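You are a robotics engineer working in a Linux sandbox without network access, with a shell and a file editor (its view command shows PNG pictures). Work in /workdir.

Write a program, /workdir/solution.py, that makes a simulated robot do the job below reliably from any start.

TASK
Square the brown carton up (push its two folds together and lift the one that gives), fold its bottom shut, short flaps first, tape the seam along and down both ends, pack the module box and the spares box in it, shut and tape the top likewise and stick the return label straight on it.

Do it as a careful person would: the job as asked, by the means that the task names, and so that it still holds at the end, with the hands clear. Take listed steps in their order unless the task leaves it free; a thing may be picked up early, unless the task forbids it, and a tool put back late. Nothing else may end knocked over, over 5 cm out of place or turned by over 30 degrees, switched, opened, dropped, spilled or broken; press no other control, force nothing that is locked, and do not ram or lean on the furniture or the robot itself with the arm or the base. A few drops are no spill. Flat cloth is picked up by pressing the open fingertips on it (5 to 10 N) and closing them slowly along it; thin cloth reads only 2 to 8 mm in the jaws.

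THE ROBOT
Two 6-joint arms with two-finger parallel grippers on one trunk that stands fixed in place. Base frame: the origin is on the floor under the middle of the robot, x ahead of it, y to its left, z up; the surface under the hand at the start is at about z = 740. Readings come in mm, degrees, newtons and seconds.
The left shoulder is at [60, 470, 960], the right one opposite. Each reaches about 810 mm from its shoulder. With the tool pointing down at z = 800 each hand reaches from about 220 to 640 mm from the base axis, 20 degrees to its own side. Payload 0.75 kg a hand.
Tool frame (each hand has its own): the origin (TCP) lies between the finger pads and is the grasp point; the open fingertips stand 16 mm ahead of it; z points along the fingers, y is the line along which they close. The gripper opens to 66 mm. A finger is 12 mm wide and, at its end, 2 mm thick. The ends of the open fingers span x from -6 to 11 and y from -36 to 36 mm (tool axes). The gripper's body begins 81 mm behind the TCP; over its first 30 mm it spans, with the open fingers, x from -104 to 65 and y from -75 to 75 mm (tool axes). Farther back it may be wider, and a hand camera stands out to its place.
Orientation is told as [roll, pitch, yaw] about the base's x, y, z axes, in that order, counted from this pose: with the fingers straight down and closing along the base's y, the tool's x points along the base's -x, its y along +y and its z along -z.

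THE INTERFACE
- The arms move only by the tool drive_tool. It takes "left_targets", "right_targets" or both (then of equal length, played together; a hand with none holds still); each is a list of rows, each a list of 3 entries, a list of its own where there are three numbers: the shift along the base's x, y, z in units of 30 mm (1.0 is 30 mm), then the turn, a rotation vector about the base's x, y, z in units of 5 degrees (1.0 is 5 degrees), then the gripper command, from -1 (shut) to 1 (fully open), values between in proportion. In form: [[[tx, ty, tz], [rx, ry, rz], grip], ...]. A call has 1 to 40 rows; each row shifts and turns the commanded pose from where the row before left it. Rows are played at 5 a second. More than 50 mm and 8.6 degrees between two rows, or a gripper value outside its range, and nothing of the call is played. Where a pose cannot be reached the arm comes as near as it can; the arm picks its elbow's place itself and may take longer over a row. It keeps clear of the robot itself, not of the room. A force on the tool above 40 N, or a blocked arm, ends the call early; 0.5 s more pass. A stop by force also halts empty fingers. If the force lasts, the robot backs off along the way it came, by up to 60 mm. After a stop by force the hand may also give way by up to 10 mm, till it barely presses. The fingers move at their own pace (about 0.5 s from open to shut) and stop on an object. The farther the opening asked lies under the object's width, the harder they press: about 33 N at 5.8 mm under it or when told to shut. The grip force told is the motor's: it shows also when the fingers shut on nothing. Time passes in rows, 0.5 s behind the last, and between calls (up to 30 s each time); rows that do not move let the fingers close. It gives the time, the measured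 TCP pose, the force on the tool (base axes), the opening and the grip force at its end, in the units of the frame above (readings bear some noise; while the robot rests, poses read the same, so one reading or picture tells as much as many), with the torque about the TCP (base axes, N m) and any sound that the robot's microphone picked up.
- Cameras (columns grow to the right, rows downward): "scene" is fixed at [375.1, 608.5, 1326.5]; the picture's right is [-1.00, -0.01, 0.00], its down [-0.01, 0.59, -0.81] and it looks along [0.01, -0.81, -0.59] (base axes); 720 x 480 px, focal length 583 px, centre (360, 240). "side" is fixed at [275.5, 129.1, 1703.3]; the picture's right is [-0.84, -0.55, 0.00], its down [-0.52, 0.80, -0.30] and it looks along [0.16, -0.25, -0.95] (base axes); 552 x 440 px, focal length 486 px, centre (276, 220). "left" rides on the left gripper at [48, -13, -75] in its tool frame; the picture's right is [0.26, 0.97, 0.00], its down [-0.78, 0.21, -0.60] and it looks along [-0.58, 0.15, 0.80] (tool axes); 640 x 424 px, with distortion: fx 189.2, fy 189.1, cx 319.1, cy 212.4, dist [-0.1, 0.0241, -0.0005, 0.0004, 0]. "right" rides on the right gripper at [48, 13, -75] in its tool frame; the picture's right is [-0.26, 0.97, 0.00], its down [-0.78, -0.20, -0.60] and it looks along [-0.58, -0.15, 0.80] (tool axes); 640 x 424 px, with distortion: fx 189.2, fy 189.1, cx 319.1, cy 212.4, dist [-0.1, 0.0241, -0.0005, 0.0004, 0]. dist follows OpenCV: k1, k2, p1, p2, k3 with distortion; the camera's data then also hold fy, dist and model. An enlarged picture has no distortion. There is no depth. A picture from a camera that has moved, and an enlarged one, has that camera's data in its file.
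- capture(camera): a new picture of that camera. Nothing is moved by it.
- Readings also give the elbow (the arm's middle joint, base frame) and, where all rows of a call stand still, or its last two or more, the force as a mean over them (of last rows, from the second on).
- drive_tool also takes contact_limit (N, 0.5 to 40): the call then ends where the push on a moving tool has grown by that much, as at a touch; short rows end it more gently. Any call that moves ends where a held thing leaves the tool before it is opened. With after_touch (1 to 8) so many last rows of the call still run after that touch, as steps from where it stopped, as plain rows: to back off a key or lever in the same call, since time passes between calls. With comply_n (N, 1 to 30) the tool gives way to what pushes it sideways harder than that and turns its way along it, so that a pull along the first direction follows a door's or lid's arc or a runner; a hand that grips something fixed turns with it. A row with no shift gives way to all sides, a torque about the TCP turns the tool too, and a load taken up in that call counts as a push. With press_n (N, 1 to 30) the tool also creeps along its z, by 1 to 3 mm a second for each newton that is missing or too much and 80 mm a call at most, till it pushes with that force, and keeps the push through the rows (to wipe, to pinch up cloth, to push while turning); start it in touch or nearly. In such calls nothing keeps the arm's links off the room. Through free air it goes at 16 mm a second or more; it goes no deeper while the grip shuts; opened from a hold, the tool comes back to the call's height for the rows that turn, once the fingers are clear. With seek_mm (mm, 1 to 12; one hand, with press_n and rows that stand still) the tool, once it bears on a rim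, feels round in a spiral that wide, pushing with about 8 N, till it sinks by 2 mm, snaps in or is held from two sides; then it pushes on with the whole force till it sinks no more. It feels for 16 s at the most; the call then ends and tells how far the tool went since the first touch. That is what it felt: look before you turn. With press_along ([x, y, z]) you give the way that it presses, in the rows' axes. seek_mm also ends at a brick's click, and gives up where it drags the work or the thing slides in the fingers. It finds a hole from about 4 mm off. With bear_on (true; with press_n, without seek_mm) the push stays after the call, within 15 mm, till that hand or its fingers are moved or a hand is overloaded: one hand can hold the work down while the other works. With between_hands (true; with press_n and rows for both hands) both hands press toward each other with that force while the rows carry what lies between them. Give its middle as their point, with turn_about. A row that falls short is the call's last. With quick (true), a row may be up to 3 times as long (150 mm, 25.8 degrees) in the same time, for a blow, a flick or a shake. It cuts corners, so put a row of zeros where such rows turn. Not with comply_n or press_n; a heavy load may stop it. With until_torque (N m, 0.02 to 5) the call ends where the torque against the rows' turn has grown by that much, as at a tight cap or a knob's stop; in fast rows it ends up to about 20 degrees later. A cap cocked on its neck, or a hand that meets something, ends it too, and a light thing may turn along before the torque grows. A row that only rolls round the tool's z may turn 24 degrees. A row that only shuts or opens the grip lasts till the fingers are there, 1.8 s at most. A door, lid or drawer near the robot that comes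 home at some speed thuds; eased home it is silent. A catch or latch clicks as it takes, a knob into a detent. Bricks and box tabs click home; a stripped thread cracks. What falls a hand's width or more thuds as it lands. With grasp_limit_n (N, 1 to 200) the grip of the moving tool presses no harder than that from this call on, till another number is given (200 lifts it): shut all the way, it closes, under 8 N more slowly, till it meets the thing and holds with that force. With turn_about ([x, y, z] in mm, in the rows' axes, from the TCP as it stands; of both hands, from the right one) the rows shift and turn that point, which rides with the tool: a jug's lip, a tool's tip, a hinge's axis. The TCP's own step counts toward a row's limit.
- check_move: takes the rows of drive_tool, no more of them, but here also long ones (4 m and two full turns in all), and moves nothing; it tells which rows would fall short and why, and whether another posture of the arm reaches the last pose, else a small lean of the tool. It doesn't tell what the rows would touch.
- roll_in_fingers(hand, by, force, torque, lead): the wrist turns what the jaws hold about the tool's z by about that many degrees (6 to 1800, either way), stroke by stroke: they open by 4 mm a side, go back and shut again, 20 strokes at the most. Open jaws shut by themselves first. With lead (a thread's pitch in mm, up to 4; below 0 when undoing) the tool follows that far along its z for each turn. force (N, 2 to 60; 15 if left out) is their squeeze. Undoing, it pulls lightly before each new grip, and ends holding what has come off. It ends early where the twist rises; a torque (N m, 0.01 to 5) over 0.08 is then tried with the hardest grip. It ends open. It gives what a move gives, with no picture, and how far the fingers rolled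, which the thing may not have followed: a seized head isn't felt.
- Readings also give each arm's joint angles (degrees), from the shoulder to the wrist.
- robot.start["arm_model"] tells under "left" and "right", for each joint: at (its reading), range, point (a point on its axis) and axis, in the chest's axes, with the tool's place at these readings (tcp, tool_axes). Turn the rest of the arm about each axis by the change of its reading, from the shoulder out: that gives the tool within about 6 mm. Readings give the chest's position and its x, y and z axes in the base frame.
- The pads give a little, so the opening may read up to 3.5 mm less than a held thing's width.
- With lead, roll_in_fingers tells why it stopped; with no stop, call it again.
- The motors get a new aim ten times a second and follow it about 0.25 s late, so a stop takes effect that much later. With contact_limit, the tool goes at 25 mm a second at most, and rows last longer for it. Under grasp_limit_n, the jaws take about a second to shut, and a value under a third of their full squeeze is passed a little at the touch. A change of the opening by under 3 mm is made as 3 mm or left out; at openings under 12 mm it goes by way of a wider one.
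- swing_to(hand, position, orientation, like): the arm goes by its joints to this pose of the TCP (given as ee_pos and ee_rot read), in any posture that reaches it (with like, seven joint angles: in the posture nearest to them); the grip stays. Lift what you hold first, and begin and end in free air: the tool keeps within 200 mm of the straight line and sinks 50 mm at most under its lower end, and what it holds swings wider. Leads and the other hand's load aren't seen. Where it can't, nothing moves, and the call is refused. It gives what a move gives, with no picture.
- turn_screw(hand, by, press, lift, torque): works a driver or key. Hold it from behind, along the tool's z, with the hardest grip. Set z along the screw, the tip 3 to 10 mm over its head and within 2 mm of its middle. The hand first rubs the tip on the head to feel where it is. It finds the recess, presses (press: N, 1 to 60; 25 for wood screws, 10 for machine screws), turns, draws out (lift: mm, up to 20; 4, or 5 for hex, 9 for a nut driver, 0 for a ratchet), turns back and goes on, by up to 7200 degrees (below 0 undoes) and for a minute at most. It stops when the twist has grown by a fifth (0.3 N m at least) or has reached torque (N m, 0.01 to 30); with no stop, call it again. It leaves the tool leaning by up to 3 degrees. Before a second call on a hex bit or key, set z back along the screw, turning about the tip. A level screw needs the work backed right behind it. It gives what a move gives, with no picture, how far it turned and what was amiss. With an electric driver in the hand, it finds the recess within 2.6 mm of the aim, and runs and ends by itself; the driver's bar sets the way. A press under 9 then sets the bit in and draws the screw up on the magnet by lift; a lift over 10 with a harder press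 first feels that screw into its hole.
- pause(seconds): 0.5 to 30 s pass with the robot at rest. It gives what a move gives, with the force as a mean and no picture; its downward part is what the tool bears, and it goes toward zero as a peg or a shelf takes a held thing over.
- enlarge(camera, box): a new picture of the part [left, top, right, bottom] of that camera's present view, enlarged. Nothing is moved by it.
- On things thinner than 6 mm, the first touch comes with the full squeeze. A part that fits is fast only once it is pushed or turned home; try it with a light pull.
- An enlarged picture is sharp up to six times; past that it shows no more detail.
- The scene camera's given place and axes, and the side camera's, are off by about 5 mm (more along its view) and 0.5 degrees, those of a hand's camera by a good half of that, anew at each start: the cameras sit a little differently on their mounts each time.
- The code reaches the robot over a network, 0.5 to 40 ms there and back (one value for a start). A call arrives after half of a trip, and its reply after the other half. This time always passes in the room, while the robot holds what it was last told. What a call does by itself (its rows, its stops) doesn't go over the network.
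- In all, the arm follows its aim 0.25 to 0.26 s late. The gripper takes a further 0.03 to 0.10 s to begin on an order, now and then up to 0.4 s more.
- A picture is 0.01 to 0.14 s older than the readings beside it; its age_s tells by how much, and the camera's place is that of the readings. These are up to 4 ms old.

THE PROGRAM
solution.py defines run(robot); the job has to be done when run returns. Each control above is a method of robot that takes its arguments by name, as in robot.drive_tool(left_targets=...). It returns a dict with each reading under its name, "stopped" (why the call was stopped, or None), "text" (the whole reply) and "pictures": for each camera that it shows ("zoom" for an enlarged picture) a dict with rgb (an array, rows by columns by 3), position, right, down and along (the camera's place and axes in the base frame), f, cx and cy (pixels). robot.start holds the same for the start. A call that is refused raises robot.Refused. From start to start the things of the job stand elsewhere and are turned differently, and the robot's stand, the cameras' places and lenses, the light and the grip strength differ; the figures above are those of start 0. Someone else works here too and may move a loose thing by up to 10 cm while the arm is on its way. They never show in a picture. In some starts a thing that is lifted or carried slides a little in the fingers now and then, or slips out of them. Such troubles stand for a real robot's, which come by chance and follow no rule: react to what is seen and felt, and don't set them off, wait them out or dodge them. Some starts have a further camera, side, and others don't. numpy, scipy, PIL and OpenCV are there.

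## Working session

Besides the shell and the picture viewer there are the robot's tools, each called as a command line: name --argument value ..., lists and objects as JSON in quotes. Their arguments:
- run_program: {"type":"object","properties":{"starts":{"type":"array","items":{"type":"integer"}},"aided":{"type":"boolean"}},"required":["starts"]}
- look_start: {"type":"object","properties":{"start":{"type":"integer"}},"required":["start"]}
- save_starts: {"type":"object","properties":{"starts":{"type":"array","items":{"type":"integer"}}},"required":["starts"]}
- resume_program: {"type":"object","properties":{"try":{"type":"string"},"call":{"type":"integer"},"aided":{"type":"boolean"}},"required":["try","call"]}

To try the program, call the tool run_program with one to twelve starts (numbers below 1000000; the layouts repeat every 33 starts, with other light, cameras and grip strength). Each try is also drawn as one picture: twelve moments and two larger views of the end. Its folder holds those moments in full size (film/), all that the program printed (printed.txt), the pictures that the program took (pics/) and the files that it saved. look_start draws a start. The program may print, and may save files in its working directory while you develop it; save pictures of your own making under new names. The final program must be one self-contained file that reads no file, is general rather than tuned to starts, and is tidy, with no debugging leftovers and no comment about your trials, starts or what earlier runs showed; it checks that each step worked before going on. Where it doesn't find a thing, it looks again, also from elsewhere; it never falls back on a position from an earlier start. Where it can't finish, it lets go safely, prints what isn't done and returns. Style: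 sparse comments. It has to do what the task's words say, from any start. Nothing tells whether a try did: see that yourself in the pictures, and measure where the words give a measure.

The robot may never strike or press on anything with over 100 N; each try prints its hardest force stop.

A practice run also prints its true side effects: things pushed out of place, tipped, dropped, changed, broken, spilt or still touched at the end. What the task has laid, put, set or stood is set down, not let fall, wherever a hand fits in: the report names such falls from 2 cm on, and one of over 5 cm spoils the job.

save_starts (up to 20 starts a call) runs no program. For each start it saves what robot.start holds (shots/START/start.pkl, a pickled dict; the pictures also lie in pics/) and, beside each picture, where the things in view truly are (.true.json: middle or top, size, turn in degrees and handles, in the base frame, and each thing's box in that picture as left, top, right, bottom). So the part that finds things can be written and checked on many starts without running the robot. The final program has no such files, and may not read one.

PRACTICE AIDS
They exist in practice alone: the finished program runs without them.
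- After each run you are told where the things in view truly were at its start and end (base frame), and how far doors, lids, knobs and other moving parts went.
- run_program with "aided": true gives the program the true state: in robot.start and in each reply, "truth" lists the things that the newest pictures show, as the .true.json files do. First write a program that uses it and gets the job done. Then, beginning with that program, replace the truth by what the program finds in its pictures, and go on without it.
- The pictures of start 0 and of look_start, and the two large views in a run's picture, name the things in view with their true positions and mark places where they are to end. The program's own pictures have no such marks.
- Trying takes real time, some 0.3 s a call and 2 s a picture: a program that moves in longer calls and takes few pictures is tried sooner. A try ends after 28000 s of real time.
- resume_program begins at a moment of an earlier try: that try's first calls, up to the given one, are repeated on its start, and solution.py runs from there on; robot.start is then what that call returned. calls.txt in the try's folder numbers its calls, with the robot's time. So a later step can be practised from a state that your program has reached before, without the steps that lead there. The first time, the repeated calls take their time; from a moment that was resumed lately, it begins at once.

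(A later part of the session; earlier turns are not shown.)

run_program --starts '[69,38,39,41,44,49,52,57]' --aided true

```text
start 69: the program ran to its end; ended at 1237 s after 684 calls; force stops 0; side effects: none; picture: runs/131_start69/film.png
truly, at the start (base frame, mm): brown carton middle [384.0, -143.0, 742.0], turned -80.0 degrees; module box middle [240.0, 130.0, 755.0], turned -74.0 degrees; brown carton inside top [342.0, -151.0, 813.0], turned -80.0 degrees; spares box middle [359.0, 167.0, 756.0], turned -24.0 degrees; return label middle [470.0, 93.0, 815.0], turned -104.0 degrees; brown carton back wall middle [409.0, -281.0, 751.0], turned to 178.0 degrees (shut 90.0, open 0.0); brown carton back bottom flap middle [326.0, -296.0, 751.0], turned to 0.0 degrees (shut 90.0, open 0.0); brown carton front bottom flap middle [301.0, -158.0, 742.0], turned to 0.0 degrees (shut 90.0, open 0.0); brown carton left wall middle [378.0, -114.0, 748.0], turned to 2.0 degrees (shut 90.0, open 0.0); brown carton left bottom flap middle [300.0, -128.0, 748.0], turned to 0.0 degrees (shut 90.0, open 0.0); brown carton back top flap middle [491.0, -266.0, 751.0], turned to 0.0 degrees (shut 90.0, open 0.0); brown carton front top flap middle [466.0, -128.0, 742.0], turned to 0.0 degrees (shut 90.0, open 0.0); brown carton left top flap middle [457.0, -100.0, 748.0], turned to 0.0 degrees (shut 90.0, open 0.0); label feeder middle [502.0, 85.0, 777.0], turned -104.0 degrees; blue tape gun middle [436.0, -499.0, 769.0], turned 6.0 degrees; leaflet middle [736.0, -240.0, 873.0], turned -96.0 degrees
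truly, at the end (base frame, mm): brown carton middle [426.0, -122.0, 790.0], turned -47.0 degrees; module box middle [369.0, -171.0, 762.0], turned 132.0 degrees; brown carton inside top [374.0, -171.0, 748.0], turned -47.0 degrees; spares box middle [369.0, -167.0, 793.0], turned -47.0 degrees; return label middle [347.0, -185.0, 840.0], turned -138.0 degrees; brown carton left top flap middle [327.0, -121.0, 834.0], turned to 89.9 degrees (shut 90.0, open 0.0); brown carton back top flap middle [345.0, -192.0, 838.0], turned to 90.3 degrees (shut 90.0, open 0.0); brown carton front top flap middle [400.0, -146.0, 838.0], turned to 90.3 degrees (shut 90.0, open 0.0); brown carton left wall middle [303.0, -94.0, 790.0], turned to 91.4 degrees (shut 90.0, open 0.0); brown carton back wall middle [318.0, -217.0, 790.0], turned to 88.6 degrees (shut 90.0, open 0.0); brown carton right top flap middle [418.0, -217.0, 834.0], turned to 89.9 degrees (shut 90.0, open 0.0); brown carton left bottom flap middle [327.0, -121.0, 745.0], turned to 89.7 degrees (shut 90.0, open 0.0); brown carton right wall middle [441.0, -244.0, 790.0], turned to 91.4 degrees (shut 90.0, open 0.0); brown carton back bottom flap middle [345.0, -192.0, 742.0], turned to 90.0 degrees (shut 90.0, open 0.0); brown carton front bottom flap middle [400.0, -146.0, 742.0], turned to 90.0 degrees (shut 90.0, open 0.0); label feeder middle [502.0, 85.0, 777.0], turned -104.0 degrees
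truly, parts that move: brown carton back wall turns from 90 (shut) to 0 (open) degrees: 178 at the start, 45 to 178 on the way, 88.6 at the end; brown carton back bottom flap turns from 90 (shut) to 0 (open) degrees: 0 at the start, 0 to 90.4 on the way, 90 at the end; brown carton front bottom flap turns from 90 (shut) to 0 (open) degrees: 0 at the start, 0 to 90.4 on the way, 90 at the end; brown carton left wall turns from 90 (shut) to 0 (open) degrees: 2 at the start, 2 to 135 on the way, 91.4 at the end; brown carton left bottom flap turns from 90 (shut) to 0 (open) degrees: 0 at the start, 0 to 105.4 on the way, 89.7 at the end; brown carton back top flap turns from 90 (shut) to 0 (open) degrees: 0 at the start, -59.3 to 90.4 on the way, 90.3 at the end; brown carton front top flap turns from 90 (shut) to 0 (open) degrees: 0 at the start, -56.9 to 90.4 on the way, 90.3 at the end; brown carton left top flap turns from 90 (shut) to 0 (open) degrees: 0 at the start, -1.1 to 109.2 on the way, 89.9 at the end
[115] 1 the walls do not stand square

start 38: the program ran to its end; ended at 1274 s after 711 calls; force stops 0; side effects: none; picture: runs/131_start38/film.png
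truly, at the start (base frame, mm): module box middle [408.0, 91.0, 755.0], turned -5.0 degrees; brown carton inside top [431.0, -69.0, 813.0], turned -110.0 degrees; spares box middle [391.0, 203.0, 756.0], turned 108.0 degrees; return label middle [579.0, 130.0, 815.0], turned -62.0 degrees; brown carton back bottom flap middle [345.0, -187.0, 751.0], turned to 0.0 degrees (shut 90.0, open 0.0); brown carton back wall middle [424.0, -215.0, 751.0], turned to 178.0 degrees (shut 90.0, open 0.0); brown carton right bottom flap middle [338.0, -217.0, 744.0], turned to -0.0 degrees (shut 90.0, open 0.0); brown carton front bottom flap middle [392.0, -55.0, 742.0], turned to 0.0 degrees (shut 90.0, open 0.0); brown carton right wall middle [414.0, -244.0, 744.0], turned to 2.0 degrees (shut 90.0, open 0.0); brown carton left bottom flap middle [406.0, -28.0, 748.0], turned to 0.0 degrees (shut 90.0, open 0.0); brown carton left wall middle [481.0, -55.0, 748.0], turned to 2.0 degrees (shut 90.0, open 0.0); brown carton back top flap middle [503.0, -244.0, 751.0], turned to 0.0 degrees (shut 90.0, open 0.0); brown carton right top flap middle [489.0, -271.0, 744.0], turned to -0.0 degrees (shut 90.0, open 0.0); brown carton front top flap middle [550.0, -112.0, 742.0], turned to 0.0 degrees (shut 90.0, open 0.0); brown carton left top flap middle [556.0, -82.0, 748.0], turned to 0.0 degrees (shut 90.0, open 0.0); blue tape gun middle [494.0, -410.0, 769.0], turned 10.0 degrees
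truly, at the end (base frame, mm): brown carton middle [473.0, -126.0, 790.0], turned -48.0 degrees; module box middle [417.0, -174.0, 762.0], turned 132.0 degrees; brown carton inside top [420.0, -174.0, 748.0], turned -48.0 degrees; spares box middle [418.0, -174.0, 793.0], turned 131.0 degrees; return label middle [393.0, -191.0, 840.0], turned -141.0 degrees; brown carton left top flap middle [374.0, -124.0, 834.0], turned to 89.9 degrees (shut 90.0, open 0.0); brown carton back top flap middle [391.0, -195.0, 838.0], turned to 90.3 degrees (shut 90.0, open 0.0); brown carton front top flap middle [447.0, -150.0, 838.0], turned to 90.3 degrees (shut 90.0, open 0.0); brown carton left wall middle [351.0, -97.0, 790.0], turned to 91.3 degrees (shut 90.0, open 0.0); brown carton back wall middle [364.0, -219.0, 790.0], turned to 88.7 degrees (shut 90.0, open 0.0); brown carton right top flap middle [463.0, -221.0, 834.0], turned to 89.9 degrees (shut 90.0, open 0.0); brown carton left bottom flap middle [374.0, -124.0, 745.0], turned to 89.7 degrees (shut 90.0, open 0.0); brown carton right wall middle [487.0, -249.0, 790.0], turned to 91.3 degrees (shut 90.0, open 0.0); brown carton back bottom flap middle [391.0, -195.0, 742.0], turned to 90.0 degrees (shut 90.0, open 0.0); blue tape gun middle [498.0, -431.0, 769.0], turned 25.0 degrees; label feeder middle [608.0, 146.0, 777.0], turned -62.0 degrees
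truly, parts that move: brown carton back bottom flap turns from 90 (shut) to 0 (open) degrees: 0 at the start, 0 to 90.4 on the way, 90 at the end; brown carton back wall turns from 90 (shut) to 0 (open) degrees: 178 at the start, 45 to 178 on the way, 88.7 at the end; brown carton right bottom flap turns from 90 (shut) to 0 (open) degrees: -0 at the start, -0 to 108.8 on the way, 89.7 at the end; brown carton front bottom flap turns from 90 (shut) to 0 (open) degrees: 0 at the start, 0 to 90.4 on the way, 90 at the end; brown carton right wall turns from 90 (shut) to 0 (open) degrees: 2 at the start, 2 to 135 on the way, 91.3 at the end; brown carton left bottom flap turns from 90 (shut) to 0 (open) degrees: 0 at the start, 0 to 109.3 on the way, 89.7 at the end; brown carton left wall turns from 90 (shut) to 0 (open) degrees: 2 at the start, 2 to 135 on the way, 91.3 at the end; brown carton back top flap turns from 90 (shut) to 0 (open) degrees: 0 at the start, -58.4 to 90.4 on the way, 90.3 at the end
[525] 8 stopped in row 5 (right hand): the held thing left the tool; the commanded pose is now the measured one

start 39: the program ran to its end; ended at 236 s after 94 calls; force stops 0; side effects: none; picture: runs/131_start39/film.png
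truly, at the start (base frame, mm): module box middle [279.0, 4.0, 755.0], turned 14.0 degrees; brown carton inside top [382.0, -142.0, 813.0], turned -133.0 degrees; spares box middle [323.0, 116.0, 756.0], turned 84.0 degrees; return label middle [462.0, 28.0, 815.0], turned -81.0 degrees; brown carton back top flap middle [377.0, -330.0, 751.0], turned to 0.0 degrees (shut 90.0, open 0.0); label feeder middle [494.0, 33.0, 777.0], turned -81.0 degrees; brown carton front top flap middle [473.0, -229.0, 742.0], turned to 0.0 degrees (shut 90.0, open 0.0); brown carton back wall middle [316.0, -272.0, 751.0], turned to 178.0 degrees (shut 90.0, open 0.0); brown carton left top flap middle [491.0, -204.0, 748.0], turned to 0.0 degrees (shut 90.0, open 0.0); brown carton left wall middle [433.0, -149.0, 748.0], turned to 2.0 degrees (shut 90.0, open 0.0); brown carton right top flap middle [353.0, -349.0, 744.0], turned to -0.0 degrees (shut 90.0, open 0.0); brown carton right wall middle [295.0, -294.0, 744.0], turned to 2.0 degrees (shut 90.0, open 0.0); brown carton left bottom flap middle [375.0, -94.0, 748.0], turned to 0.0 degrees (shut 90.0, open 0.0); brown carton back bottom flap middle [255.0, -215.0, 751.0], turned to 0.0 degrees (shut 90.0, open 0.0); brown carton front bottom flap middle [351.0, -113.0, 742.0], turned to 0.0 degrees (shut 90.0, open 0.0); leaflet middle [695.0, -242.0, 873.0], turned -89.0 degrees
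truly, at the end (base frame, mm): module box middle [279.0, 4.0, 755.0], turned 14.0 degrees; brown carton inside top [382.0, -142.0, 813.0], turned -133.0 degrees; spares box middle [323.0, 116.0, 756.0], turned 84.0 degrees; return label middle [462.0, 28.0, 815.0], turned -81.0 degrees; brown carton left bottom flap middle [375.0, -94.0, 748.0], turned to 0.0 degrees (shut 90.0, open 0.0); brown carton front bottom flap middle [351.0, -113.0, 742.0], turned to 0.0 degrees (shut 90.0, open 0.0); brown carton back wall middle [316.0, -272.0, 751.0], turned to 178.0 degrees (shut 90.0, open 0.0); brown carton right wall middle [295.0, -294.0, 744.0], turned to 2.0 degrees (shut 90.0, open 0.0); brown carton back bottom flap middle [255.0, -215.0, 751.0], turned to 0.0 degrees (shut 90.0, open 0.0); brown carton right top flap middle [353.0, -349.0, 744.0], turned to -0.0 degrees (shut 90.0, open 0.0); brown carton back top flap middle [377.0, -330.0, 751.0], turned to 0.0 degrees (shut 90.0, open 0.0); brown carton left wall middle [433.0, -149.0, 748.0], turned to 2.0 degrees (shut 90.0, open 0.0); label feeder middle [494.0, 33.0, 777.0], turned -81.0 degrees; brown carton left top flap middle [491.0, -204.0, 748.0], turned to 0.0 degrees (shut 90.0, open 0.0); brown carton front top flap middle [473.0, -229.0, 742.0], turned to 0.0 degrees (shut 90.0, open 0.0); blue tape gun middle [396.0, -548.0, 769.0], turned 18.0 degrees
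truly, parts that move: brown carton back top flap turns from 90 (shut) to 0 (open) degrees: 0 at the start, 0 to 0 on the way, 0 at the end; brown carton front top flap turns from 90 (shut) to 0 (open) degrees: 0 at the start, 0 to 0 on the way, 0 at the end; brown carton back wall turns from 90 (shut) to 0 (open) degrees: 178 at the start, 178 to 178 on the way, 178 at the end; brown carton left top flap turns from 90 (shut) to 0 (open) degrees: 0 at the start, 0 to 0 on the way, 0 at the end; brown carton left wall turns from 90 (shut) to 0 (open) degrees: 2 at the start, 2 to 2 on the way, 2 at the end; brown carton right top flap turns from 90 (shut) to 0 (open) degrees: -0 at the start, -0 to -0 on the way, -0 at the end; brown carton right wall turns from 90 (shut) to 0 (open) degrees: 2 at the start, 2 to 2 on the way, 2 at the end; brown carton left bottom flap turns from 90 (shut) to 0 (open) degrees: 0 at the start, 0 to 0 on the way, 0 at the end
[26] 1 there is no room to square the carton up
[35] 1 there is no room to square the carton up
[44] 1 there is no room to square the carton up
[53] 1 there is no room to square the carton up
[62] 1 there is no room to square the carton up
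[71] 1 there is no room to square the carton up
[80] 1 there is no room to square the carton up
[89] 1 there is no room to square the carton up
Not done 1

start 41: the program ran to its end; ended at 1320 s after 731 calls; force stops 0; side effects: none; picture: runs/131_start41/film.png
truly, at the start (base frame, mm): brown carton middle [463.0, -96.0, 742.0], turned -76.0 degrees; module box middle [403.0, 92.0, 755.0], turned -2.0 degrees; brown carton inside top [422.0, -106.0, 813.0], turned -76.0 degrees; spares box middle [447.0, 308.0, 756.0], turned -97.0 degrees; return label middle [637.0, 142.0, 815.0], turned -61.0 degrees; brown carton left bottom flap middle [378.0, -86.0, 748.0], turned to 0.0 degrees (shut 90.0, open 0.0); brown carton front bottom flap middle [382.0, -116.0, 742.0], turned to 0.0 degrees (shut 90.0, open 0.0); brown carton left wall middle [456.0, -66.0, 748.0], turned to 2.0 degrees (shut 90.0, open 0.0); brown carton back bottom flap middle [415.0, -252.0, 751.0], turned to 0.0 degrees (shut 90.0, open 0.0); brown carton right bottom flap middle [426.0, -280.0, 744.0], turned to -0.0 degrees (shut 90.0, open 0.0); brown carton back wall middle [497.0, -231.0, 751.0], turned to 178.0 degrees (shut 90.0, open 0.0); brown carton left top flap middle [533.0, -47.0, 748.0], turned to 0.0 degrees (shut 90.0, open 0.0); brown carton right wall middle [504.0, -261.0, 744.0], turned to 2.0 degrees (shut 90.0, open 0.0); brown carton front top flap middle [544.0, -75.0, 742.0], turned to 0.0 degrees (shut 90.0, open 0.0); brown carton back top flap middle [578.0, -211.0, 751.0], turned to 0.0 degrees (shut 90.0, open 0.0); brown carton right top flap middle [581.0, -241.0, 744.0], turned to -0.0 degrees (shut 90.0, open 0.0)
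truly, at the end (base frame, mm): brown carton middle [478.0, -116.0, 790.0], turned -47.0 degrees; module box middle [425.0, -157.0, 762.0], turned 133.0 degrees; brown carton inside top [425.0, -164.0, 748.0], turned -47.0 degrees; spares box middle [423.0, -159.0, 793.0], turned -47.0 degrees; return label middle [394.0, -180.0, 840.0], turned -139.0 degrees; brown carton left top flap middle [379.0, -115.0, 834.0], turned to 89.9 degrees (shut 90.0, open 0.0); brown carton back top flap middle [397.0, -188.0, 838.0], turned to 90.2 degrees (shut 90.0, open 0.0); brown carton front top flap middle [452.0, -140.0, 838.0], turned to 90.2 degrees (shut 90.0, open 0.0); brown carton left wall middle [355.0, -89.0, 790.0], turned to 90.6 degrees (shut 90.0, open 0.0); brown carton back wall middle [371.0, -212.0, 790.0], turned to 89.4 degrees (shut 90.0, open 0.0); brown carton right top flap middle [470.0, -212.0, 834.0], turned to 89.9 degrees (shut 90.0, open 0.0); brown carton left bottom flap middle [379.0, -115.0, 745.0], turned to 89.7 degrees (shut 90.0, open 0.0); brown carton right wall middle [493.0, -239.0, 790.0], turned to 90.6 degrees (shut 90.0, open 0.0); brown carton back bottom flap middle [397.0, -188.0, 742.0], turned to 90.0 degrees (shut 90.0, open 0.0); brown carton front bottom flap middle [452.0, -140.0, 742.0], turned to 90.0 degrees (shut 90.0, open 0.0); brown carton right bottom flap middle [470.0, -212.0, 745.0], turned to 89.7 degrees (shut 90.0, open 0.0)
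truly, parts that move: brown carton left bottom flap turns from 90 (shut) to 0 (open) degrees: 0 at the start, 0 to 109.5 on the way, 89.7 at the end; brown carton front bottom flap turns from 90 (shut) to 0 (open) degrees: 0 at the start, 0 to 90.4 on the way, 90 at the end; brown carton left wall turns from 90 (shut) to 0 (open) degrees: 2 at the start, 2 to 135 on the way, 90.6 at the end; brown carton back bottom flap turns from 90 (shut) to 0 (open) degrees: 0 at the start, 0 to 90.4 on the way, 90 at the end; brown carton right bottom flap turns from 90 (shut) to 0 (open) degrees: -0 at the start, -0 to 107.7 on the way, 89.7 at the end; brown carton back wall turns from 90 (shut) to 0 (open) degrees: 178 at the start, 45 to 178 on the way, 89.4 at the end; brown carton left top flap turns from 90 (shut) to 0 (open) degrees: 0 at the start, 0 to 105 on the way, 89.9 at the end; brown carton right wall turns from 90 (shut) to 0 (open) degrees: 2 at the start, 2 to 135 on the way, 90.6 at the end
[363] 6 the module box has moved
[455] 7 stopped in row 6 (right hand): the held thing left the tool; the commanded pose is now the measured one
[485] 7 stopped in row 6 (right hand): the held thing left the tool; the commanded pose is now the measured one

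start 44: the program ran to its end; ended at 1857 s after 1011 calls; force stops 9, the hardest at 51 N; side effects: none; picture: runs/131_start44/film.png
truly, at the start (base frame, mm): brown carton middle [365.0, -53.0, 742.0], turned -112.0 degrees; module box middle [317.0, 171.0, 755.0], turned -43.0 degrees; brown carton inside top [326.0, -37.0, 813.0], turned -112.0 degrees; spares box middle [332.0, 355.0, 756.0], turned -7.0 degrees; return label middle [472.0, 250.0, 815.0], turned -82.0 degrees; brown carton left bottom flap middle [302.0, 5.0, 748.0], turned to 0.0 degrees (shut 90.0, open 0.0); brown carton front bottom flap middle [287.0, -21.0, 742.0], turned to 0.0 degrees (shut 90.0, open 0.0); brown carton left wall middle [376.0, -25.0, 748.0], turned to 2.0 degrees (shut 90.0, open 0.0); brown carton back bottom flap middle [235.0, -151.0, 751.0], turned to 0.0 degrees (shut 90.0, open 0.0); brown carton back wall middle [313.0, -182.0, 751.0], turned to 178.0 degrees (shut 90.0, open 0.0); label feeder middle [505.0, 255.0, 777.0], turned -82.0 degrees; brown carton left top flap middle [451.0, -55.0, 748.0], turned to 0.0 degrees (shut 90.0, open 0.0); brown carton front top flap middle [443.0, -84.0, 742.0], turned to 0.0 degrees (shut 90.0, open 0.0); brown carton back top flap middle [391.0, -214.0, 751.0], turned to 0.0 degrees (shut 90.0, open 0.0); guide pin middle [390.0, 460.0, 753.0], turned -87.0 degrees; power socket middle [325.0, 460.0, 749.0], turned 3.0 degrees
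truly, at the end (base frame, mm): brown carton middle [438.0, -120.0, 790.0], turned -51.0 degrees; module box middle [382.0, -162.0, 762.0], turned 127.0 degrees; brown carton inside top [383.0, -165.0, 748.0], turned -51.0 degrees; spares box middle [378.0, -159.0, 793.0], turned -51.0 degrees; return label middle [472.0, 250.0, 815.0], turned -82.0 degrees; brown carton left top flap middle [339.0, -113.0, 835.0], turned to 88.0 degrees (shut 90.0, open 0.0); brown carton front top flap middle [416.0, -138.0, 860.0], turned to 52.4 degrees (shut 90.0, open 0.0); brown carton back top flap middle [346.0, -190.0, 860.0], turned to 52.4 degrees (shut 90.0, open 0.0); brown carton left wall middle [317.0, -85.0, 790.0], turned to 91.3 degrees (shut 90.0, open 0.0); brown carton right top flap middle [424.0, -215.0, 835.0], turned to 88.0 degrees (shut 90.0, open 0.0); blue tape gun middle [555.0, -387.0, 769.0], turned -33.0 degrees; brown carton back wall middle [324.0, -208.0, 790.0], turned to 88.7 degrees (shut 90.0, open 0.0); brown carton left bottom flap middle [339.0, -113.0, 745.0], turned to 89.7 degrees (shut 90.0, open 0.0); brown carton front bottom flap middle [411.0, -142.0, 742.0], turned to 90.0 degrees (shut 90.0, open 0.0); brown carton back bottom flap middle [352.0, -185.0, 742.0], turned to 90.0 degrees (shut 90.0, open 0.0); brown carton right wall middle [445.0, -243.0, 790.0], turned to 91.3 degrees (shut 90.0, open 0.0)
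truly, parts that move: brown carton left bottom flap turns from 90 (shut) to 0 (open) degrees: 0 at the start, -0.2 to 108.6 on the way, 89.7 at the end; brown carton front bottom flap turns from 90 (shut) to 0 (open) degrees: 0 at the start, -0.4 to 90.4 on the way, 90 at the end; brown carton left wall turns from 90 (shut) to 0 (open) degrees: 2 at the start, 2 to 135 on the way, 91.3 at the end; brown carton back bottom flap turns from 90 (shut) to 0 (open) degrees: 0 at the start, -1.8 to 90.4 on the way, 90 at the end; brown carton back wall turns from 90 (shut) to 0 (open) degrees: 178 at the start, 45 to 178 on the way, 88.7 at the end; brown carton left top flap turns from 90 (shut) to 0 (open) degrees: 0 at the start, -0.5 to 108.4 on the way, 88 at the end; brown carton front top flap turns from 90 (shut) to 0 (open) degrees: 0 at the start, -57 to 90.4 on the way, 52.4 at the end; brown carton back top flap turns from 90 (shut) to 0 (open) degrees: 0 at the start, -58.6 to 90.4 on the way, 52.4 at the end
[220] 3 stopped in row 7 (right hand): the held thing left the tool; the commanded pose is now the measured one
[306] 3 stopped in row 37 (right hand): the force on the tool passed its limit at 40 N (the readings are from after th
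[646] 8 stopped in row 30 (right hand): the force on the tool passed its limit at 47 N (the readings are from after th
[697] 8 stopped in row 30 (right hand): the force on the tool passed its limit at 49 N (the readings are from after th
[748] 8 stopped in row 30 (right hand): the force on the tool passed its limit at 51 N (the readings are from after th
[799] 8 stopped in row 30 (right hand): the force on the tool passed its limit at 50 N (the readings are from after th
[850] 8 stopped in row 30 (right hand): the force on the tool passed its limit at 46 N (the readings are from after th
[902] 8 stopped in row 30 (right hand): the force on the tool passed its limit at 48 N (the readings are from after th
[954] 8 stopped in row 30 (right hand): the force on the tool passed its limit at 48 N (the readings are from after th
[1006] 8 stopped in row 30 (right hand): the force on the tool passed its limit at 46 N (the readings are from after th
Not done 8

start 49: the program ran to its end; ended at 1173 s after 658 calls; force stops 0; side effects: none; picture: runs/131_start49/film.png
truly, at the start (base frame, mm): brown carton middle [432.0, -73.0, 742.0], turned -66.0 degrees; module box middle [306.0, 104.0, 755.0], turned -5.0 degrees; brown carton inside top [393.0, -91.0, 813.0], turned -66.0 degrees; spares box middle [341.0, 197.0, 756.0], turned 5.0 degrees; return label middle [470.0, 124.0, 815.0], turned -86.0 degrees; label feeder middle [503.0, 126.0, 777.0], turned -86.0 degrees; brown carton left bottom flap middle [347.0, -79.0, 748.0], turned to 0.0 degrees (shut 90.0, open 0.0); brown carton front bottom flap middle [355.0, -108.0, 742.0], turned to 0.0 degrees (shut 90.0, open 0.0); brown carton back bottom flap middle [413.0, -235.0, 751.0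], turned to 0.0 degrees (shut 90.0, open 0.0); guide pin middle [390.0, 410.0, 753.0], turned -87.0 degrees; guide pin middle [450.0, 410.0, 753.0], turned -95.0 degrees; brown carton left wall middle [419.0, -46.0, 748.0], turned to 2.0 degrees (shut 90.0, open 0.0); power socket middle [325.0, 410.0, 749.0], turned 3.0 degrees; brown carton back wall middle [490.0, -201.0, 751.0], turned to 178.0 degrees (shut 90.0, open 0.0); brown carton left top flap middle [492.0, -13.0, 748.0], turned to 0.0 degrees (shut 90.0, open 0.0); brown carton right wall middle [502.0, -229.0, 744.0], turned to 2.0 degrees (shut 90.0, open 0.0)
truly, at the end (base frame, mm): brown carton middle [434.0, -127.0, 790.0], turned -48.0 degrees; module box middle [378.0, -172.0, 762.0], turned -49.0 degrees; brown carton inside top [381.0, -175.0, 748.0], turned -48.0 degrees; spares box middle [380.0, -172.0, 793.0], turned -49.0 degrees; return label middle [359.0, -193.0, 840.0], turned -138.0 degrees; brown carton left top flap middle [336.0, -125.0, 834.0], turned to 89.9 degrees (shut 90.0, open 0.0); brown carton back top flap middle [353.0, -197.0, 838.0], turned to 90.2 degrees (shut 90.0, open 0.0); brown carton front top flap middle [408.0, -151.0, 838.0], turned to 90.2 degrees (shut 90.0, open 0.0); brown carton left wall middle [312.0, -98.0, 790.0], turned to 90.7 degrees (shut 90.0, open 0.0); brown carton back wall middle [326.0, -221.0, 790.0], turned to 89.3 degrees (shut 90.0, open 0.0); brown carton right top flap middle [425.0, -223.0, 834.0], turned to 89.9 degrees (shut 90.0, open 0.0); brown carton left bottom flap middle [336.0, -125.0, 745.0], turned to 89.7 degrees (shut 90.0, open 0.0); brown carton right wall middle [448.0, -250.0, 790.0], turned to 90.7 degrees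 (shut 90.0, open 0.0); brown carton back bottom flap middle [353.0, -197.0, 742.0], turned to 90.0 degrees (shut 90.0, open 0.0); brown carton front bottom flap middle [408.0, -151.0, 742.0], turned to 90.0 degrees (shut 90.0, open 0.0); blue tape gun middle [437.0, -408.0, 769.0], turned -1.0 degrees
truly, parts that move: brown carton left bottom flap turns from 90 (shut) to 0 (open) degrees: 0 at the start, 0 to 106.8 on the way, 89.7 at the end; brown carton front bottom flap turns from 90 (shut) to 0 (open) degrees: 0 at the start, 0 to 90.4 on the way, 90 at the end; brown carton back bottom flap turns from 90 (shut) to 0 (open) degrees: 0 at the start, 0 to 90.4 on the way, 90 at the end; brown carton left wall turns from 90 (shut) to 0 (open) degrees: 2 at the start, 2 to 135 on the way, 90.7 at the end; brown carton back wall turns from 90 (shut) to 0 (open) degrees: 178 at the start, 45 to 178 on the way, 89.3 at the end; brown carton left top flap turns from 90 (shut) to 0 (open) degrees: 0 at the start, 0 to 107.3 on the way, 89.9 at the end; brown carton right wall turns from 90 (shut) to 0 (open) degrees: 2 at the start, 2 to 135 on the way, 90.7 at the end; brown carton back top flap turns from 90 (shut) to 0 (open) degrees: 0 at the start, -58.8 to 90.4 on the way, 90.2 at the end
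[37] 1 the module box has moved

start 52: the program ran to its end; ended at 1190 s after 651 calls; force stops 0; side effects: none; picture: runs/131_start52/film.png
truly, at the start (base frame, mm): brown carton middle [502.0, -183.0, 742.0], turned -124.0 degrees; module box middle [387.0, 79.0, 755.0], turned -2.0 degrees; brown carton inside top [467.0, -160.0, 813.0], turned -124.0 degrees; spares box middle [358.0, 225.0, 756.0], turned -39.0 degrees; return label middle [524.0, 49.0, 815.0], turned -85.0 degrees; brown carton back bottom flap middle [354.0, -252.0, 751.0], turned to 0.0 degrees (shut 90.0, open 0.0); brown carton right bottom flap middle [341.0, -279.0, 744.0], turned to -0.0 degrees (shut 90.0, open 0.0); brown carton back wall middle [424.0, -299.0, 751.0], turned to 178.0 degrees (shut 90.0, open 0.0); brown carton front bottom flap middle [433.0, -136.0, 742.0], turned to 0.0 degrees (shut 90.0, open 0.0); brown carton right wall middle [407.0, -324.0, 744.0], turned to 2.0 degrees (shut 90.0, open 0.0); brown carton left bottom flap middle [453.0, -114.0, 748.0], turned to 0.0 degrees (shut 90.0, open 0.0); brown carton left wall middle [519.0, -158.0, 748.0], turned to 2.0 degrees (shut 90.0, open 0.0); brown carton back top flap middle [493.0, -346.0, 751.0], turned to 0.0 degrees (shut 90.0, open 0.0); brown carton right top flap middle [473.0, -369.0, 744.0], turned to -0.0 degrees (shut 90.0, open 0.0); brown carton front top flap middle [572.0, -230.0, 742.0], turned to 0.0 degrees (shut 90.0, open 0.0); label feeder middle [557.0, 52.0, 777.0], turned -85.0 degrees
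truly, at the end (base frame, mm): brown carton middle [472.0, -121.0, 790.0], turned -48.0 degrees; module box middle [417.0, -167.0, 762.0], turned 132.0 degrees; brown carton inside top [419.0, -169.0, 748.0], turned -48.0 degrees; spares box middle [416.0, -164.0, 793.0], turned -48.0 degrees; return label middle [394.0, -186.0, 840.0], turned -137.0 degrees; brown carton left top flap middle [372.0, -119.0, 834.0], turned to 89.9 degrees (shut 90.0, open 0.0); brown carton back top flap middle [390.0, -191.0, 838.0], turned to 90.2 degrees (shut 90.0, open 0.0); brown carton front top flap middle [446.0, -145.0, 838.0], turned to 90.2 degrees (shut 90.0, open 0.0); brown carton left wall middle [349.0, -93.0, 790.0], turned to 91.4 degrees (shut 90.0, open 0.0); brown carton back wall middle [363.0, -215.0, 790.0], turned to 88.6 degrees (shut 90.0, open 0.0); brown carton right top flap middle [463.0, -216.0, 834.0], turned to 89.9 degrees (shut 90.0, open 0.0); brown carton left bottom flap middle [372.0, -119.0, 745.0], turned to 89.7 degrees (shut 90.0, open 0.0); brown carton right wall middle [486.0, -243.0, 790.0], turned to 91.4 degrees (shut 90.0, open 0.0); brown carton back bottom flap middle [390.0, -191.0, 742.0], turned to 90.0 degrees (shut 90.0, open 0.0); brown carton front bottom flap middle [446.0, -145.0, 742.0], turned to 90.0 degrees (shut 90.0, open 0.0); brown carton right bottom flap middle [463.0, -216.0, 745.0], turned to 89.7 degrees (shut 90.0, open 0.0)
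truly, parts that move: brown carton back bottom flap turns from 90 (shut) to 0 (open) degrees: 0 at the start, 0 to 90.4 on the way, 90 at the end; brown carton right bottom flap turns from 90 (shut) to 0 (open) degrees: -0 at the start, -0 to 109.1 on the way, 89.7 at the end; brown carton back wall turns from 90 (shut) to 0 (open) degrees: 178 at the start, 45 to 178 on the way, 88.6 at the end; brown carton front bottom flap turns from 90 (shut) to 0 (open) degrees: 0 at the start, -0.1 to 90.4 on the way, 90 at the end; brown carton right wall turns from 90 (shut) to 0 (open) degrees: 2 at the start, 2 to 135 on the way, 91.4 at the end; brown carton left bottom flap turns from 90 (shut) to 0 (open) degrees: 0 at the start, 0 to 109.9 on the way, 89.7 at the end; brown carton left wall turns from 90 (shut) to 0 (open) degrees: 2 at the start, 2 to 135 on the way, 91.4 at the end; brown carton back top flap turns from 90 (shut) to 0 (open) degrees: 0 at the start, -58.6 to 90.4 on the way, 90.2 at the end

start 57: the program ran to its end; ended at 1654 s after 909 calls; force stops 0; side effects: none; picture: runs/131_start57/film.png
truly, at the start (base frame, mm): brown carton middle [337.0, -168.0, 742.0], turned -77.0 degrees; module box middle [318.0, 34.0, 755.0], turned -7.0 degrees; brown carton inside top [296.0, -178.0, 813.0], turned -77.0 degrees; spares box middle [308.0, 138.0, 756.0], turned -103.0 degrees; return label middle [446.0, 153.0, 815.0], turned -93.0 degrees; label feeder middle [479.0, 152.0, 777.0], turned -93.0 degrees; brown carton left top flap middle [408.0, -121.0, 748.0], turned to 0.0 degrees (shut 90.0, open 0.0); brown carton left wall middle [330.0, -139.0, 748.0], turned to 2.0 degrees (shut 90.0, open 0.0); brown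 carton front top flap middle [419.0, -149.0, 742.0], turned to 0.0 degrees (shut 90.0, open 0.0); brown carton left bottom flap middle [252.0, -158.0, 748.0], turned to 0.0 degrees (shut 90.0, open 0.0); brown carton back wall middle [370.0, -304.0, 751.0], turned to 178.0 degrees (shut 90.0, open 0.0); brown carton back top flap middle [451.0, -285.0, 751.0], turned to 0.0 degrees (shut 90.0, open 0.0); brown carton back bottom flap middle [288.0, -324.0, 751.0], turned to 0.0 degrees (shut 90.0, open 0.0); brown carton right wall middle [377.0, -334.0, 744.0], turned to 2.0 degrees (shut 90.0, open 0.0); brown carton front bottom flap middle [255.0, -188.0, 742.0], turned to 0.0 degrees (shut 90.0, open 0.0); brown carton right bottom flap middle [299.0, -352.0, 744.0], turned to -0.0 degrees (shut 90.0, open 0.0)
truly, at the end (base frame, mm): brown carton middle [428.0, -120.0, 790.0], turned -46.0 degrees; module box middle [374.0, -169.0, 762.0], turned -46.0 degrees; brown carton inside top [376.0, -171.0, 748.0], turned -46.0 degrees; spares box middle [375.0, -170.0, 793.0], turned 134.0 degrees; return label middle [351.0, -191.0, 840.0], turned -135.0 degrees; brown carton left top flap middle [329.0, -123.0, 834.0], turned to 89.9 degrees (shut 90.0, open 0.0); brown carton back top flap middle [349.0, -194.0, 838.0], turned to 90.3 degrees (shut 90.0, open 0.0); brown carton front top flap middle [402.0, -145.0, 838.0], turned to 90.2 degrees (shut 90.0, open 0.0); brown carton left wall middle [304.0, -97.0, 790.0], turned to 90.9 degrees (shut 90.0, open 0.0); brown carton back wall middle [323.0, -219.0, 790.0], turned to 89.1 degrees (shut 90.0, open 0.0); brown carton right top flap middle [422.0, -217.0, 834.0], turned to 89.9 degrees (shut 90.0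, open 0.0); brown carton left bottom flap middle [329.0, -123.0, 745.0], turned to 89.7 degrees (shut 90.0, open 0.0); brown carton right wall middle [446.0, -243.0, 790.0], turned to 90.9 degrees (shut 90.0, open 0.0); brown carton back bottom flap middle [349.0, -194.0, 742.0], turned to 90.0 degrees (shut 90.0, open 0.0); brown carton front bottom flap middle [402.0, -145.0, 742.0], turned to 90.0 degrees (shut 90.0, open 0.0); label feeder middle [479.0, 152.0, 777.0], turned -93.0 degrees
truly, parts that move: brown carton left top flap turns from 90 (shut) to 0 (open) degrees: 0 at the start, 0 to 106.5 on the way, 89.9 at the end; brown carton left wall turns from 90 (shut) to 0 (open) degrees: 2 at the start, 2 to 135 on the way, 90.9 at the end; brown carton front top flap turns from 90 (shut) to 0 (open) degrees: 0 at the start, -56.8 to 90.4 on the way, 90.2 at the end; brown carton left bottom flap turns from 90 (shut) to 0 (open) degrees: 0 at the start, -0.3 to 110 on the way, 89.7 at the end; brown carton back wall turns from 90 (shut) to 0 (open) degrees: 178 at the start, 45 to 178 on the way, 89.1 at the end; brown carton back top flap turns from 90 (shut) to 0 (open) degrees: 0 at the start, -57.7 to 90.4 on the way, 90.3 at the end; brown carton back bottom flap turns from 90 (shut) to 0 (open) degrees: 0 at the start, 0 to 90.4 on the way, 90 at the end; brown carton right wall turns from 90 (shut) to 0 (open) degrees: 2 at the start, 2 to 135 on the way, 90.9 at the end
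[40] 1 stopped in row 8 (left hand): the held thing left the tool; the commanded pose is now the measured one
[70] 1 stopped in row 6 (left hand): the held thing left the tool; the commanded pose is now the measured one
[348] 3 the tape has not run from end to end
[741] 8 the tape has not run from end to end
```

```bash
cd /workdir; ./S 8; grep -n "" runs/131_start44/log.txt | sed -n '1,6p' | cut -c1-200
```

```text
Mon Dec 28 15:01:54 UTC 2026
== 131_start44 0@0 1@26 2@89 3@113 4@398 5@425 6@457 7@519 8@577 
[220] TROUBLE stopped in row 7 (right hand): the held thing left the tool; the commanded pose is now the measured seal:1835 put_back:1494 enter:872 travel:887 go:804 check:821
[306] TROUBLE stopped in row 37 (right hand): the force on the tool passed its limit at 40 N (the readings are fro seal:1835 put_back:1494 enter:872 travel:887 go:804 check:821
[646] TROUBLE stopped in row 30 (right hand): the force on the tool passed its limit at 47 N (the readings are fro seal:1831 take_gun:1776 grasp:1461 approach:1422 enter:872 travel:887 go:80
[697] TROUBLE stopped in row 30 (right hand): the force on the tool passed its limit at 49 N (the readings are fro seal:1831 take_gun:1776 grasp:1461 approach:1422 enter:872 travel:887 go:80
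[748] TROUBLE stopped in row 30 (right hand): the force on the tool passed its limit at 51 N (the readings are fro seal:1831 take_gun:1776 grasp:1461 approach:1422 enter:872 travel:887 go:80
[799] TROUBLE stopped in row 30 (right hand): the force on the tool passed its limit at 50 N (the readings are fro seal:1831 take_gun:1776 grasp:1461 approach:1422 enter:872 travel:887 go:80
[850] TROUBLE stopped in row 30 (right hand): the force on the tool passed its limit at 46 N (the readings are fro seal:1831 take_gun:1776 grasp:1461 approach:1422 enter:872 travel:887 go:80
[902] TROUBLE stopped in row 30 (right hand): the force on the tool passed its limit at 48 N (the readings are fro seal:1831 take_gun:1776 grasp:1461 approach:1422 enter:872 travel:887 go:80
[954] TROUBLE stopped in row 30 (right hand): the force on the tool passed its limit at 48 N (the readings are fro seal:1831 take_gun:1776 grasp:1461 approach:1422 enter:872 travel:887 go:80
[1006] TROUBLE stopped in row 30 (right hand): the force on the tool passed its limit at 46 N (the readings are fro seal:1831 take_gun:1776 grasp:1461 approach:1422 enter:872 travel:887 go:8
== 131_start57 0@0 1@26 2@207 3@231 4@439 5@464 6@496 7@560 8@621 9@832 10@858 11@909 
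[40] TROUBLE stopped in row 8 (left hand): the held thing left the tool; the commanded pose is now the measured o square_up:1582 make_room:1570 clear_away:1547 park:1539 carry:1507 lift:1477
[70] TROUBLE stopped in row 6 (left hand): the held thing left the tool; the commanded pose is now the measured o square_up:1582 make_room:1570 clear_away:1547 park:1539 carry:1518 set_down:
[348] TROUBLE the tape has not run from end to end seal:1841
[741] TROUBLE the tape has not run from end to end seal:1841
[868] HELD label m0.54 [2 -0.2 -0.7] [0.8 -1.2 0 ] err [-0 -4 1] yaw -1 tilt 33 vs 35
[909] SEE label [349 -197 -136] m0.96 s107 err [-2 -6 -1] z840 t0
== 131_start41 0@0 1@26 2@116 3@139 4@260 5@286 6@318 7@405 8@533 9@652 10@679 11@731 
[363] TROUBLE the module box has moved <lambda>:2015 pack:1928 carry:1506 grasp:1464 confirm:1411
[455] TROUBLE stopped in row 6 (right hand): the held thing left the tool; the commanded pose is now the measured <lambda>:2015 pack:1928 carry:1507 lift:1477 move:832 go:804 check:821
[485] TROUBLE stopped in row 6 (right hand): the held thing left the tool; the commanded pose is now the measured <lambda>:2015 pack:1928 carry:1507 lift:1477 move:832 go:804 check:821
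[690] HELD label m0.51 [1.1 0.4 3.6] [0.1 -0.8 0.7] err [4 -6 -3] yaw 2 tilt 31 vs 30
[731] SEE label [393 -183 -139] m0.95 s101 err [-1 -3 -0] z840 t0
== 131_start38 0@0 1@26 2@116 3@138 4@254 5@281 6@313 7@378 8@441 9@630 10@659 11@711 
[525] TROUBLE stopped in row 5 (right hand): the held thing left the tool; the commanded pose is now the measured seal:1832 g:2164 tape:1790 enter:872 travel:887 go:804 check:821
[669] HELD label m0.68 [1.4 -0.6 -1.3] [0.1 -2.7 -0.4] err [4 -1 1] yaw 3 tilt 32 vs 30
[711] SEE label [396 -193 -141] m0.96 s114 err [3 -2 -0] z840 t0
== 131_start69 0@0 1@26 2@172 3@194 4@307 5@333 6@365 7@431 8@490 9@610 10@635 11@684 
[115] TROUBLE the walls do not stand square square_up:1594
[645] HELD label m0.38 [0 0 0] [0 0 0] err [7 -2 2] yaw -0 tilt 32 vs 35
[684] SEE label [350 -185 -138] m0.92 s91 err [3 -0 0] z840 t0
== 131_start52 0@0 1@26 2@121 3@147 4@263 5@289 6@327 7@390 8@451 9@575 10@600 11@651 
[610] HELD label m0.44 [0 0 0] [0 0 0] err [-6 -5 1] yaw -1 tilt 32 vs 32
[651] SEE label [389 -187 -138] m0.95 s100 err [-5 -1 -1] z840 t0
== 131_start49 0@0 1@26 2@139 3@162 4@275 5@302 6@334 7@399 8@461 9@583 10@609 11@658 
[37] TROUBLE the module box has moved square_up:1582 make_room:1570 clear_away:1547 park:1539 carry:1506 grasp:1464 confirm:1411
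[619] HELD label m0.44 [0 0 0] [0 0 0] err [-4 0 1] yaw 1 tilt 32 vs 32
[658] SEE label [356 -192 -138] m0.78 s64 err [-3 1 -0] z840 t0
== 131_start39 0@0 1@26 
[26] TROUBLE there is no room to square the carton up square_up:1582 make_room:1574
[35] TROUBLE there is no room to square the carton up square_up:1582 make_room:1574
[44] TROUBLE there is no room to square the carton up square_up:1582 make_room:1574
[53] TROUBLE there is no room to square the carton up square_up:1582 make_room:1574
[62] TROUBLE there is no room to square the carton up square_up:1582 make_room:1574
[71] TROUBLE there is no room to square the carton up square_up:1582 make_room:1574
[80] TROUBLE there is no room to square the carton up square_up:1582 make_room:1574
[89] TROUBLE there is no room to square the carton up square_up:1582 make_room:1574
1:[0] STEP 0 finding the things
2:[1] tour:1336 l [379 223 1040] e[-0 -1 -3] 0d F[-8 5 -5] w66.0 | r [359 -208 1045] e[-1 -0 2] 0d F[9 10 4] w66.0
3:[4] tour:1336 l [324 223 1014] e[-1 0 -2] 0d F[6 -6 2] w66.0 | r [351 -298 1014] e[-2 -0 2] 1d F[7 3 3] w66.0
4:[8] tour:1336 l [274 95 1005] e[-1 -0 -2] 0d F[-1 4 1] w66.0 | r [449 -315 978] e[-7 1 1] 4d F[-10 -1 -3] w66.0
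5:[9] tour:1336 l [274 95 1005] e[-1 -0 -2] 0d F[-1 3 1] w66.0 | r [456 -317 978] e[-0 -2 1] 0d F[-11 -1 -3] w66.0
6:[12] tour:1336 l [368 72 999] e[-1 1 -3] 1d F[8 -8 1] w66.0 | r [454 -482 1005] e[-1 -2 1] 0d F[8 -0 -0] w66.0
```

```bash
cd /workdir; W=190 ./L 131_start44 205 262; echo ...; W=190 ./L 131_start44 296 312
```

```text
[205] tape:1804 r [508 -291 1071] e[2 -2 -1] 1d F[7 0 3] w21.7 heard: rip
[206] tape:1805 r [438 -219 1083] e[-3 3 -3] 2d F[11 2 4] w21.7 heard: rip, rip
[207] tape:1806 l [331 -128 938] e[-1 -1 -5] F[0 -1 -6] o
[208] tape:1807 l [361 -82 944] e[1 -1 1] F[-9 11 -1] w33.0
[209] tape:1808 l [360 -83 916] e[0 -2 5] 1d F[2 -2 5] w33.0
[210] tape:1809 l [360 -83 915] e[0 -2 4] 1d F[8 -10 25] w33.0
[211] tape:1810 r [241 -20 1067] e[-7 7 -1] 2d F[1 -11 0] w21.7 heard: rip, rip, rip, rip, rip
[212] tape:1811 l [358 -82 915] e[-2 -1 4] 1d F[5 -7 24] w33.0 | r [199 25 1018] e[-3 4 4] 1d F[1 0 0] w21.7
[213] tape:1813 r [207 15 1017] e[-1 0 3] 1d F[-8 18 -4] w21.7 heard: rip
[214] tape:1814 r [207 14 990] e[-1 0 6] 1d F[-6 4 1] w21.8 heard: rip
[215] tape:1815 r [187 36 986] e[-3 4 3] 1d F[2 -11 -4] w21.8
[216] tape:1818 r [406 -181 1154] e[3 2 2] F[-7 -5 -12] w21.7 heard: snap
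[217] seal:1833 l [359 -80 921] e[-1 0 -5] 1d F[1 -2 -6] w33.0
[218] seal:1834 l [365 -33 989] e[0 -1 -2] 1d F[11 -11 -1] w33.0
[219] put_ba:1494 l [400 330 991] e[0 0 1] 1d F[9 -4 0] w33.0 | r [513 -440 885] e[16 -10 74] 21d F[1 2 0] w21.7
[220] put_ba:1494 l [399 330 991] e[-1 0 1] 1d F[2 0 2] w33.0 | r [498 -430 816] e[2 0 5] 1d F[-1 0 0] stopped: stopped in row 7 (right hand): the held thing left the tool; the commanded pos
[220] TROUBLE stopped in row 7 (right hand): the held thing left the tool; the commanded pose is now the measured seal:1835 put_back:1494 enter:872 travel:887 go:804 check:821
[223] MARK let_go
[224] let_go:2004 l [398 331 1039] e[-1 1 -2] F[1 0 -6] w33.0
[225] let_go:2004 r [494 -429 856] e[-5 0 -10] 2d F[1 1 -7]
[226] let_go:2008 r [493 -428 857] e[-5 2 -9] 2d F[2 1 -1] o
[227] review:1404 l [314 -56 1045] e[-2 0 -1] F[-6 11 -3] w33.0 | r [379 -367 1004] e[99 -111 -42] 42d F[3 1 -5] o
[228] review:1404 l [314 -57 1045] e[-2 0 -1] F[-6 11 -3] w33.0 | r [277 -257 1040] e[-3 -1 -6] 1d F[2 1 -6] o
[231] SEE carton inverted [373 -163 -45 92 90 90 94 90] m0.91 s223 err [-2 -2 0 0 0 nan 4 0] z859 up-1.000 of [223, 71, 127, 194, 221, 134, 181, 49]
[232] fold_l:1723 r [279 -256 1049] e[-2 1 3] 1d F[-4 -3 -5]
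[233] fold_l:1724 r [365 -220 991] e[0 -1 -4] 1d F[-9 -4 -3]
[236] SEE carton inverted [373 -163 -46 93 90 90 94 90] m0.82 s171 err [-2 -3 0 1 0 0 4 0] z859 up-1.000
[237] fold_l:1726 r [355 -193 933] e[-2 0 -3] 1d F[1 1 4]
[238] fold_l:1727 r [358 -191 920] e[-1 -1 -3] 1d F[0 0 4]
[239] fold_l:1730 l [315 -58 1045] e[-1 -1 0] F[-6 12 -6] w33.0 | r [358 -192 909] e[-1 -1 -2] 1d F[3 2 27]
[240] fold_l:1723 l [316 -58 1045] e[0 -1 0] F[-4 4 -1]
[241] fold_l:1724 l [343 -54 978] e[1 0 -4] F[9 -13 -1]
[244] SEE carton inverted [374 -160 -45 94 88 90 93 90] m0.85 s109 err [-3 -2 0 2 -3 0 3 0] z859 up-1.000
[245] fold_l:1726 l [354 -94 935] e[-1 1 -1] F[-6 11 0]
[246] fold_l:1727 l [353 -98 925] e[1 0 1] F[2 -2 6]
[247] fold_l:1730 l [352 -96 915] e[-1 1 4] 1d F[2 -2 27] | r [358 -192 909] e[-1 -1 -3] 1d F[2 0 28]
[248] fold_l:1750 l [353 -97 918] e[1 1 0] 1d F[-2 2 -4]
[249] fold_l:1752 l [346 -106 919] e[-1 0 0] F[-7 14 0] w22.0
[250] fold_l:1752 l [341 -114 920] e[0 0 0] F[-6 14 -1] w43.9
[251] fold_l:1752 l [335 -122 921] e[0 0 1] F[-5 16 -2] o
[252] fold_l:1753 l [335 -121 915] e[0 0 2] F[4 -13 22] o
[253] fold_l:1754 r [359 -191 1009] e[0 0 -2] 1d F[1 2 -5]
[254] fold_l:1756 r [285 -248 1046] e[0 0 0] F[5 5 5]
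[257] SEE carton inverted [374 -163 -46 92 90 90 88 90] m0.90 s157 err [-2 -3 -1 0 0 0 -3 0] z859 up-1.000 of [156, 68, 82, 126, 156, 104, 117, 26]
[258] take_g:1775 r [285 -249 1046] e[0 -1 0] F[4 2 1] w49.9
[259] grasp:1461 r [495 -431 832] e[-2 -1 21] 7d F[-7 0 3] w49.9
[260] grasp:1461 r [494 -429 808] e[-3 1 -3] 1d F[-6 -1 4] w49.9
...
[296] tape:1808 l [366 -75 916] e[2 -1 4] F[2 -1 7] w32.9
[297] tape:1809 l [366 -75 915] e[2 -1 4] F[5 -6 23] w33.0
[298] tape:1810 r [246 -16 1063] e[-7 7 -2] 2d F[1 -12 0] w21.8 heard: rip, rip, rip, rip, rip
[299] tape:1811 l [367 -72 915] e[3 2 3] 1d F[2 -2 23] w33.0 | r [205 28 1015] e[-2 4 3] 1d F[1 -3 -2] w21.7
[300] tape:1813 r [213 19 1014] e[0 1 2] 1d F[-4 14 -6] w21.8 heard: rip
[301] tape:1814 r [213 17 987] e[0 0 6] 1d F[-6 4 3] w21.8 heard: rip
[302] tape:1815 r [193 39 984] e[-3 3 3] 1d F[2 -13 -3] w21.8
[303] tape:1818 r [406 -178 1150] e[2 2 2] 1d F[-7 -4 -11] w21.8 heard: snap
[304] seal:1833 l [366 -73 921] e[2 1 -6] 1d F[0 -2 -6] w33.0
[305] seal:1834 l [372 -25 988] e[3 0 -3] F[11 -11 -1] w33.0
[306] put_ba:1494 l [401 331 991] e[1 1 1] F[2 0 1] w33.0 | r [548 -377 925] e[31 14 114] 21d F[5 3 1] w21.7 stopped: stopped in row 37 (right hand): the force on the tool passed its limit a
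[306] TROUBLE stopped in row 37 (right hand): the force on the tool passed its limit at 40 N 
[309] MARK let_go
[310] let_go:2004 l [401 332 1038] e[0 0 -2] F[1 0 -6] w33.0
[311] let_go:2004 r [507 -359 943] e[-2 0 -7] 3d F[10 6 -9] w21.7
[312] put_ba:1494 l [400 330 988] e[0 0 -2] 1d F[1 0 4] w33.0 | r [513 -393 804] e[-4 -1 -7] 3d F[-3 -1 0] w21.7
```

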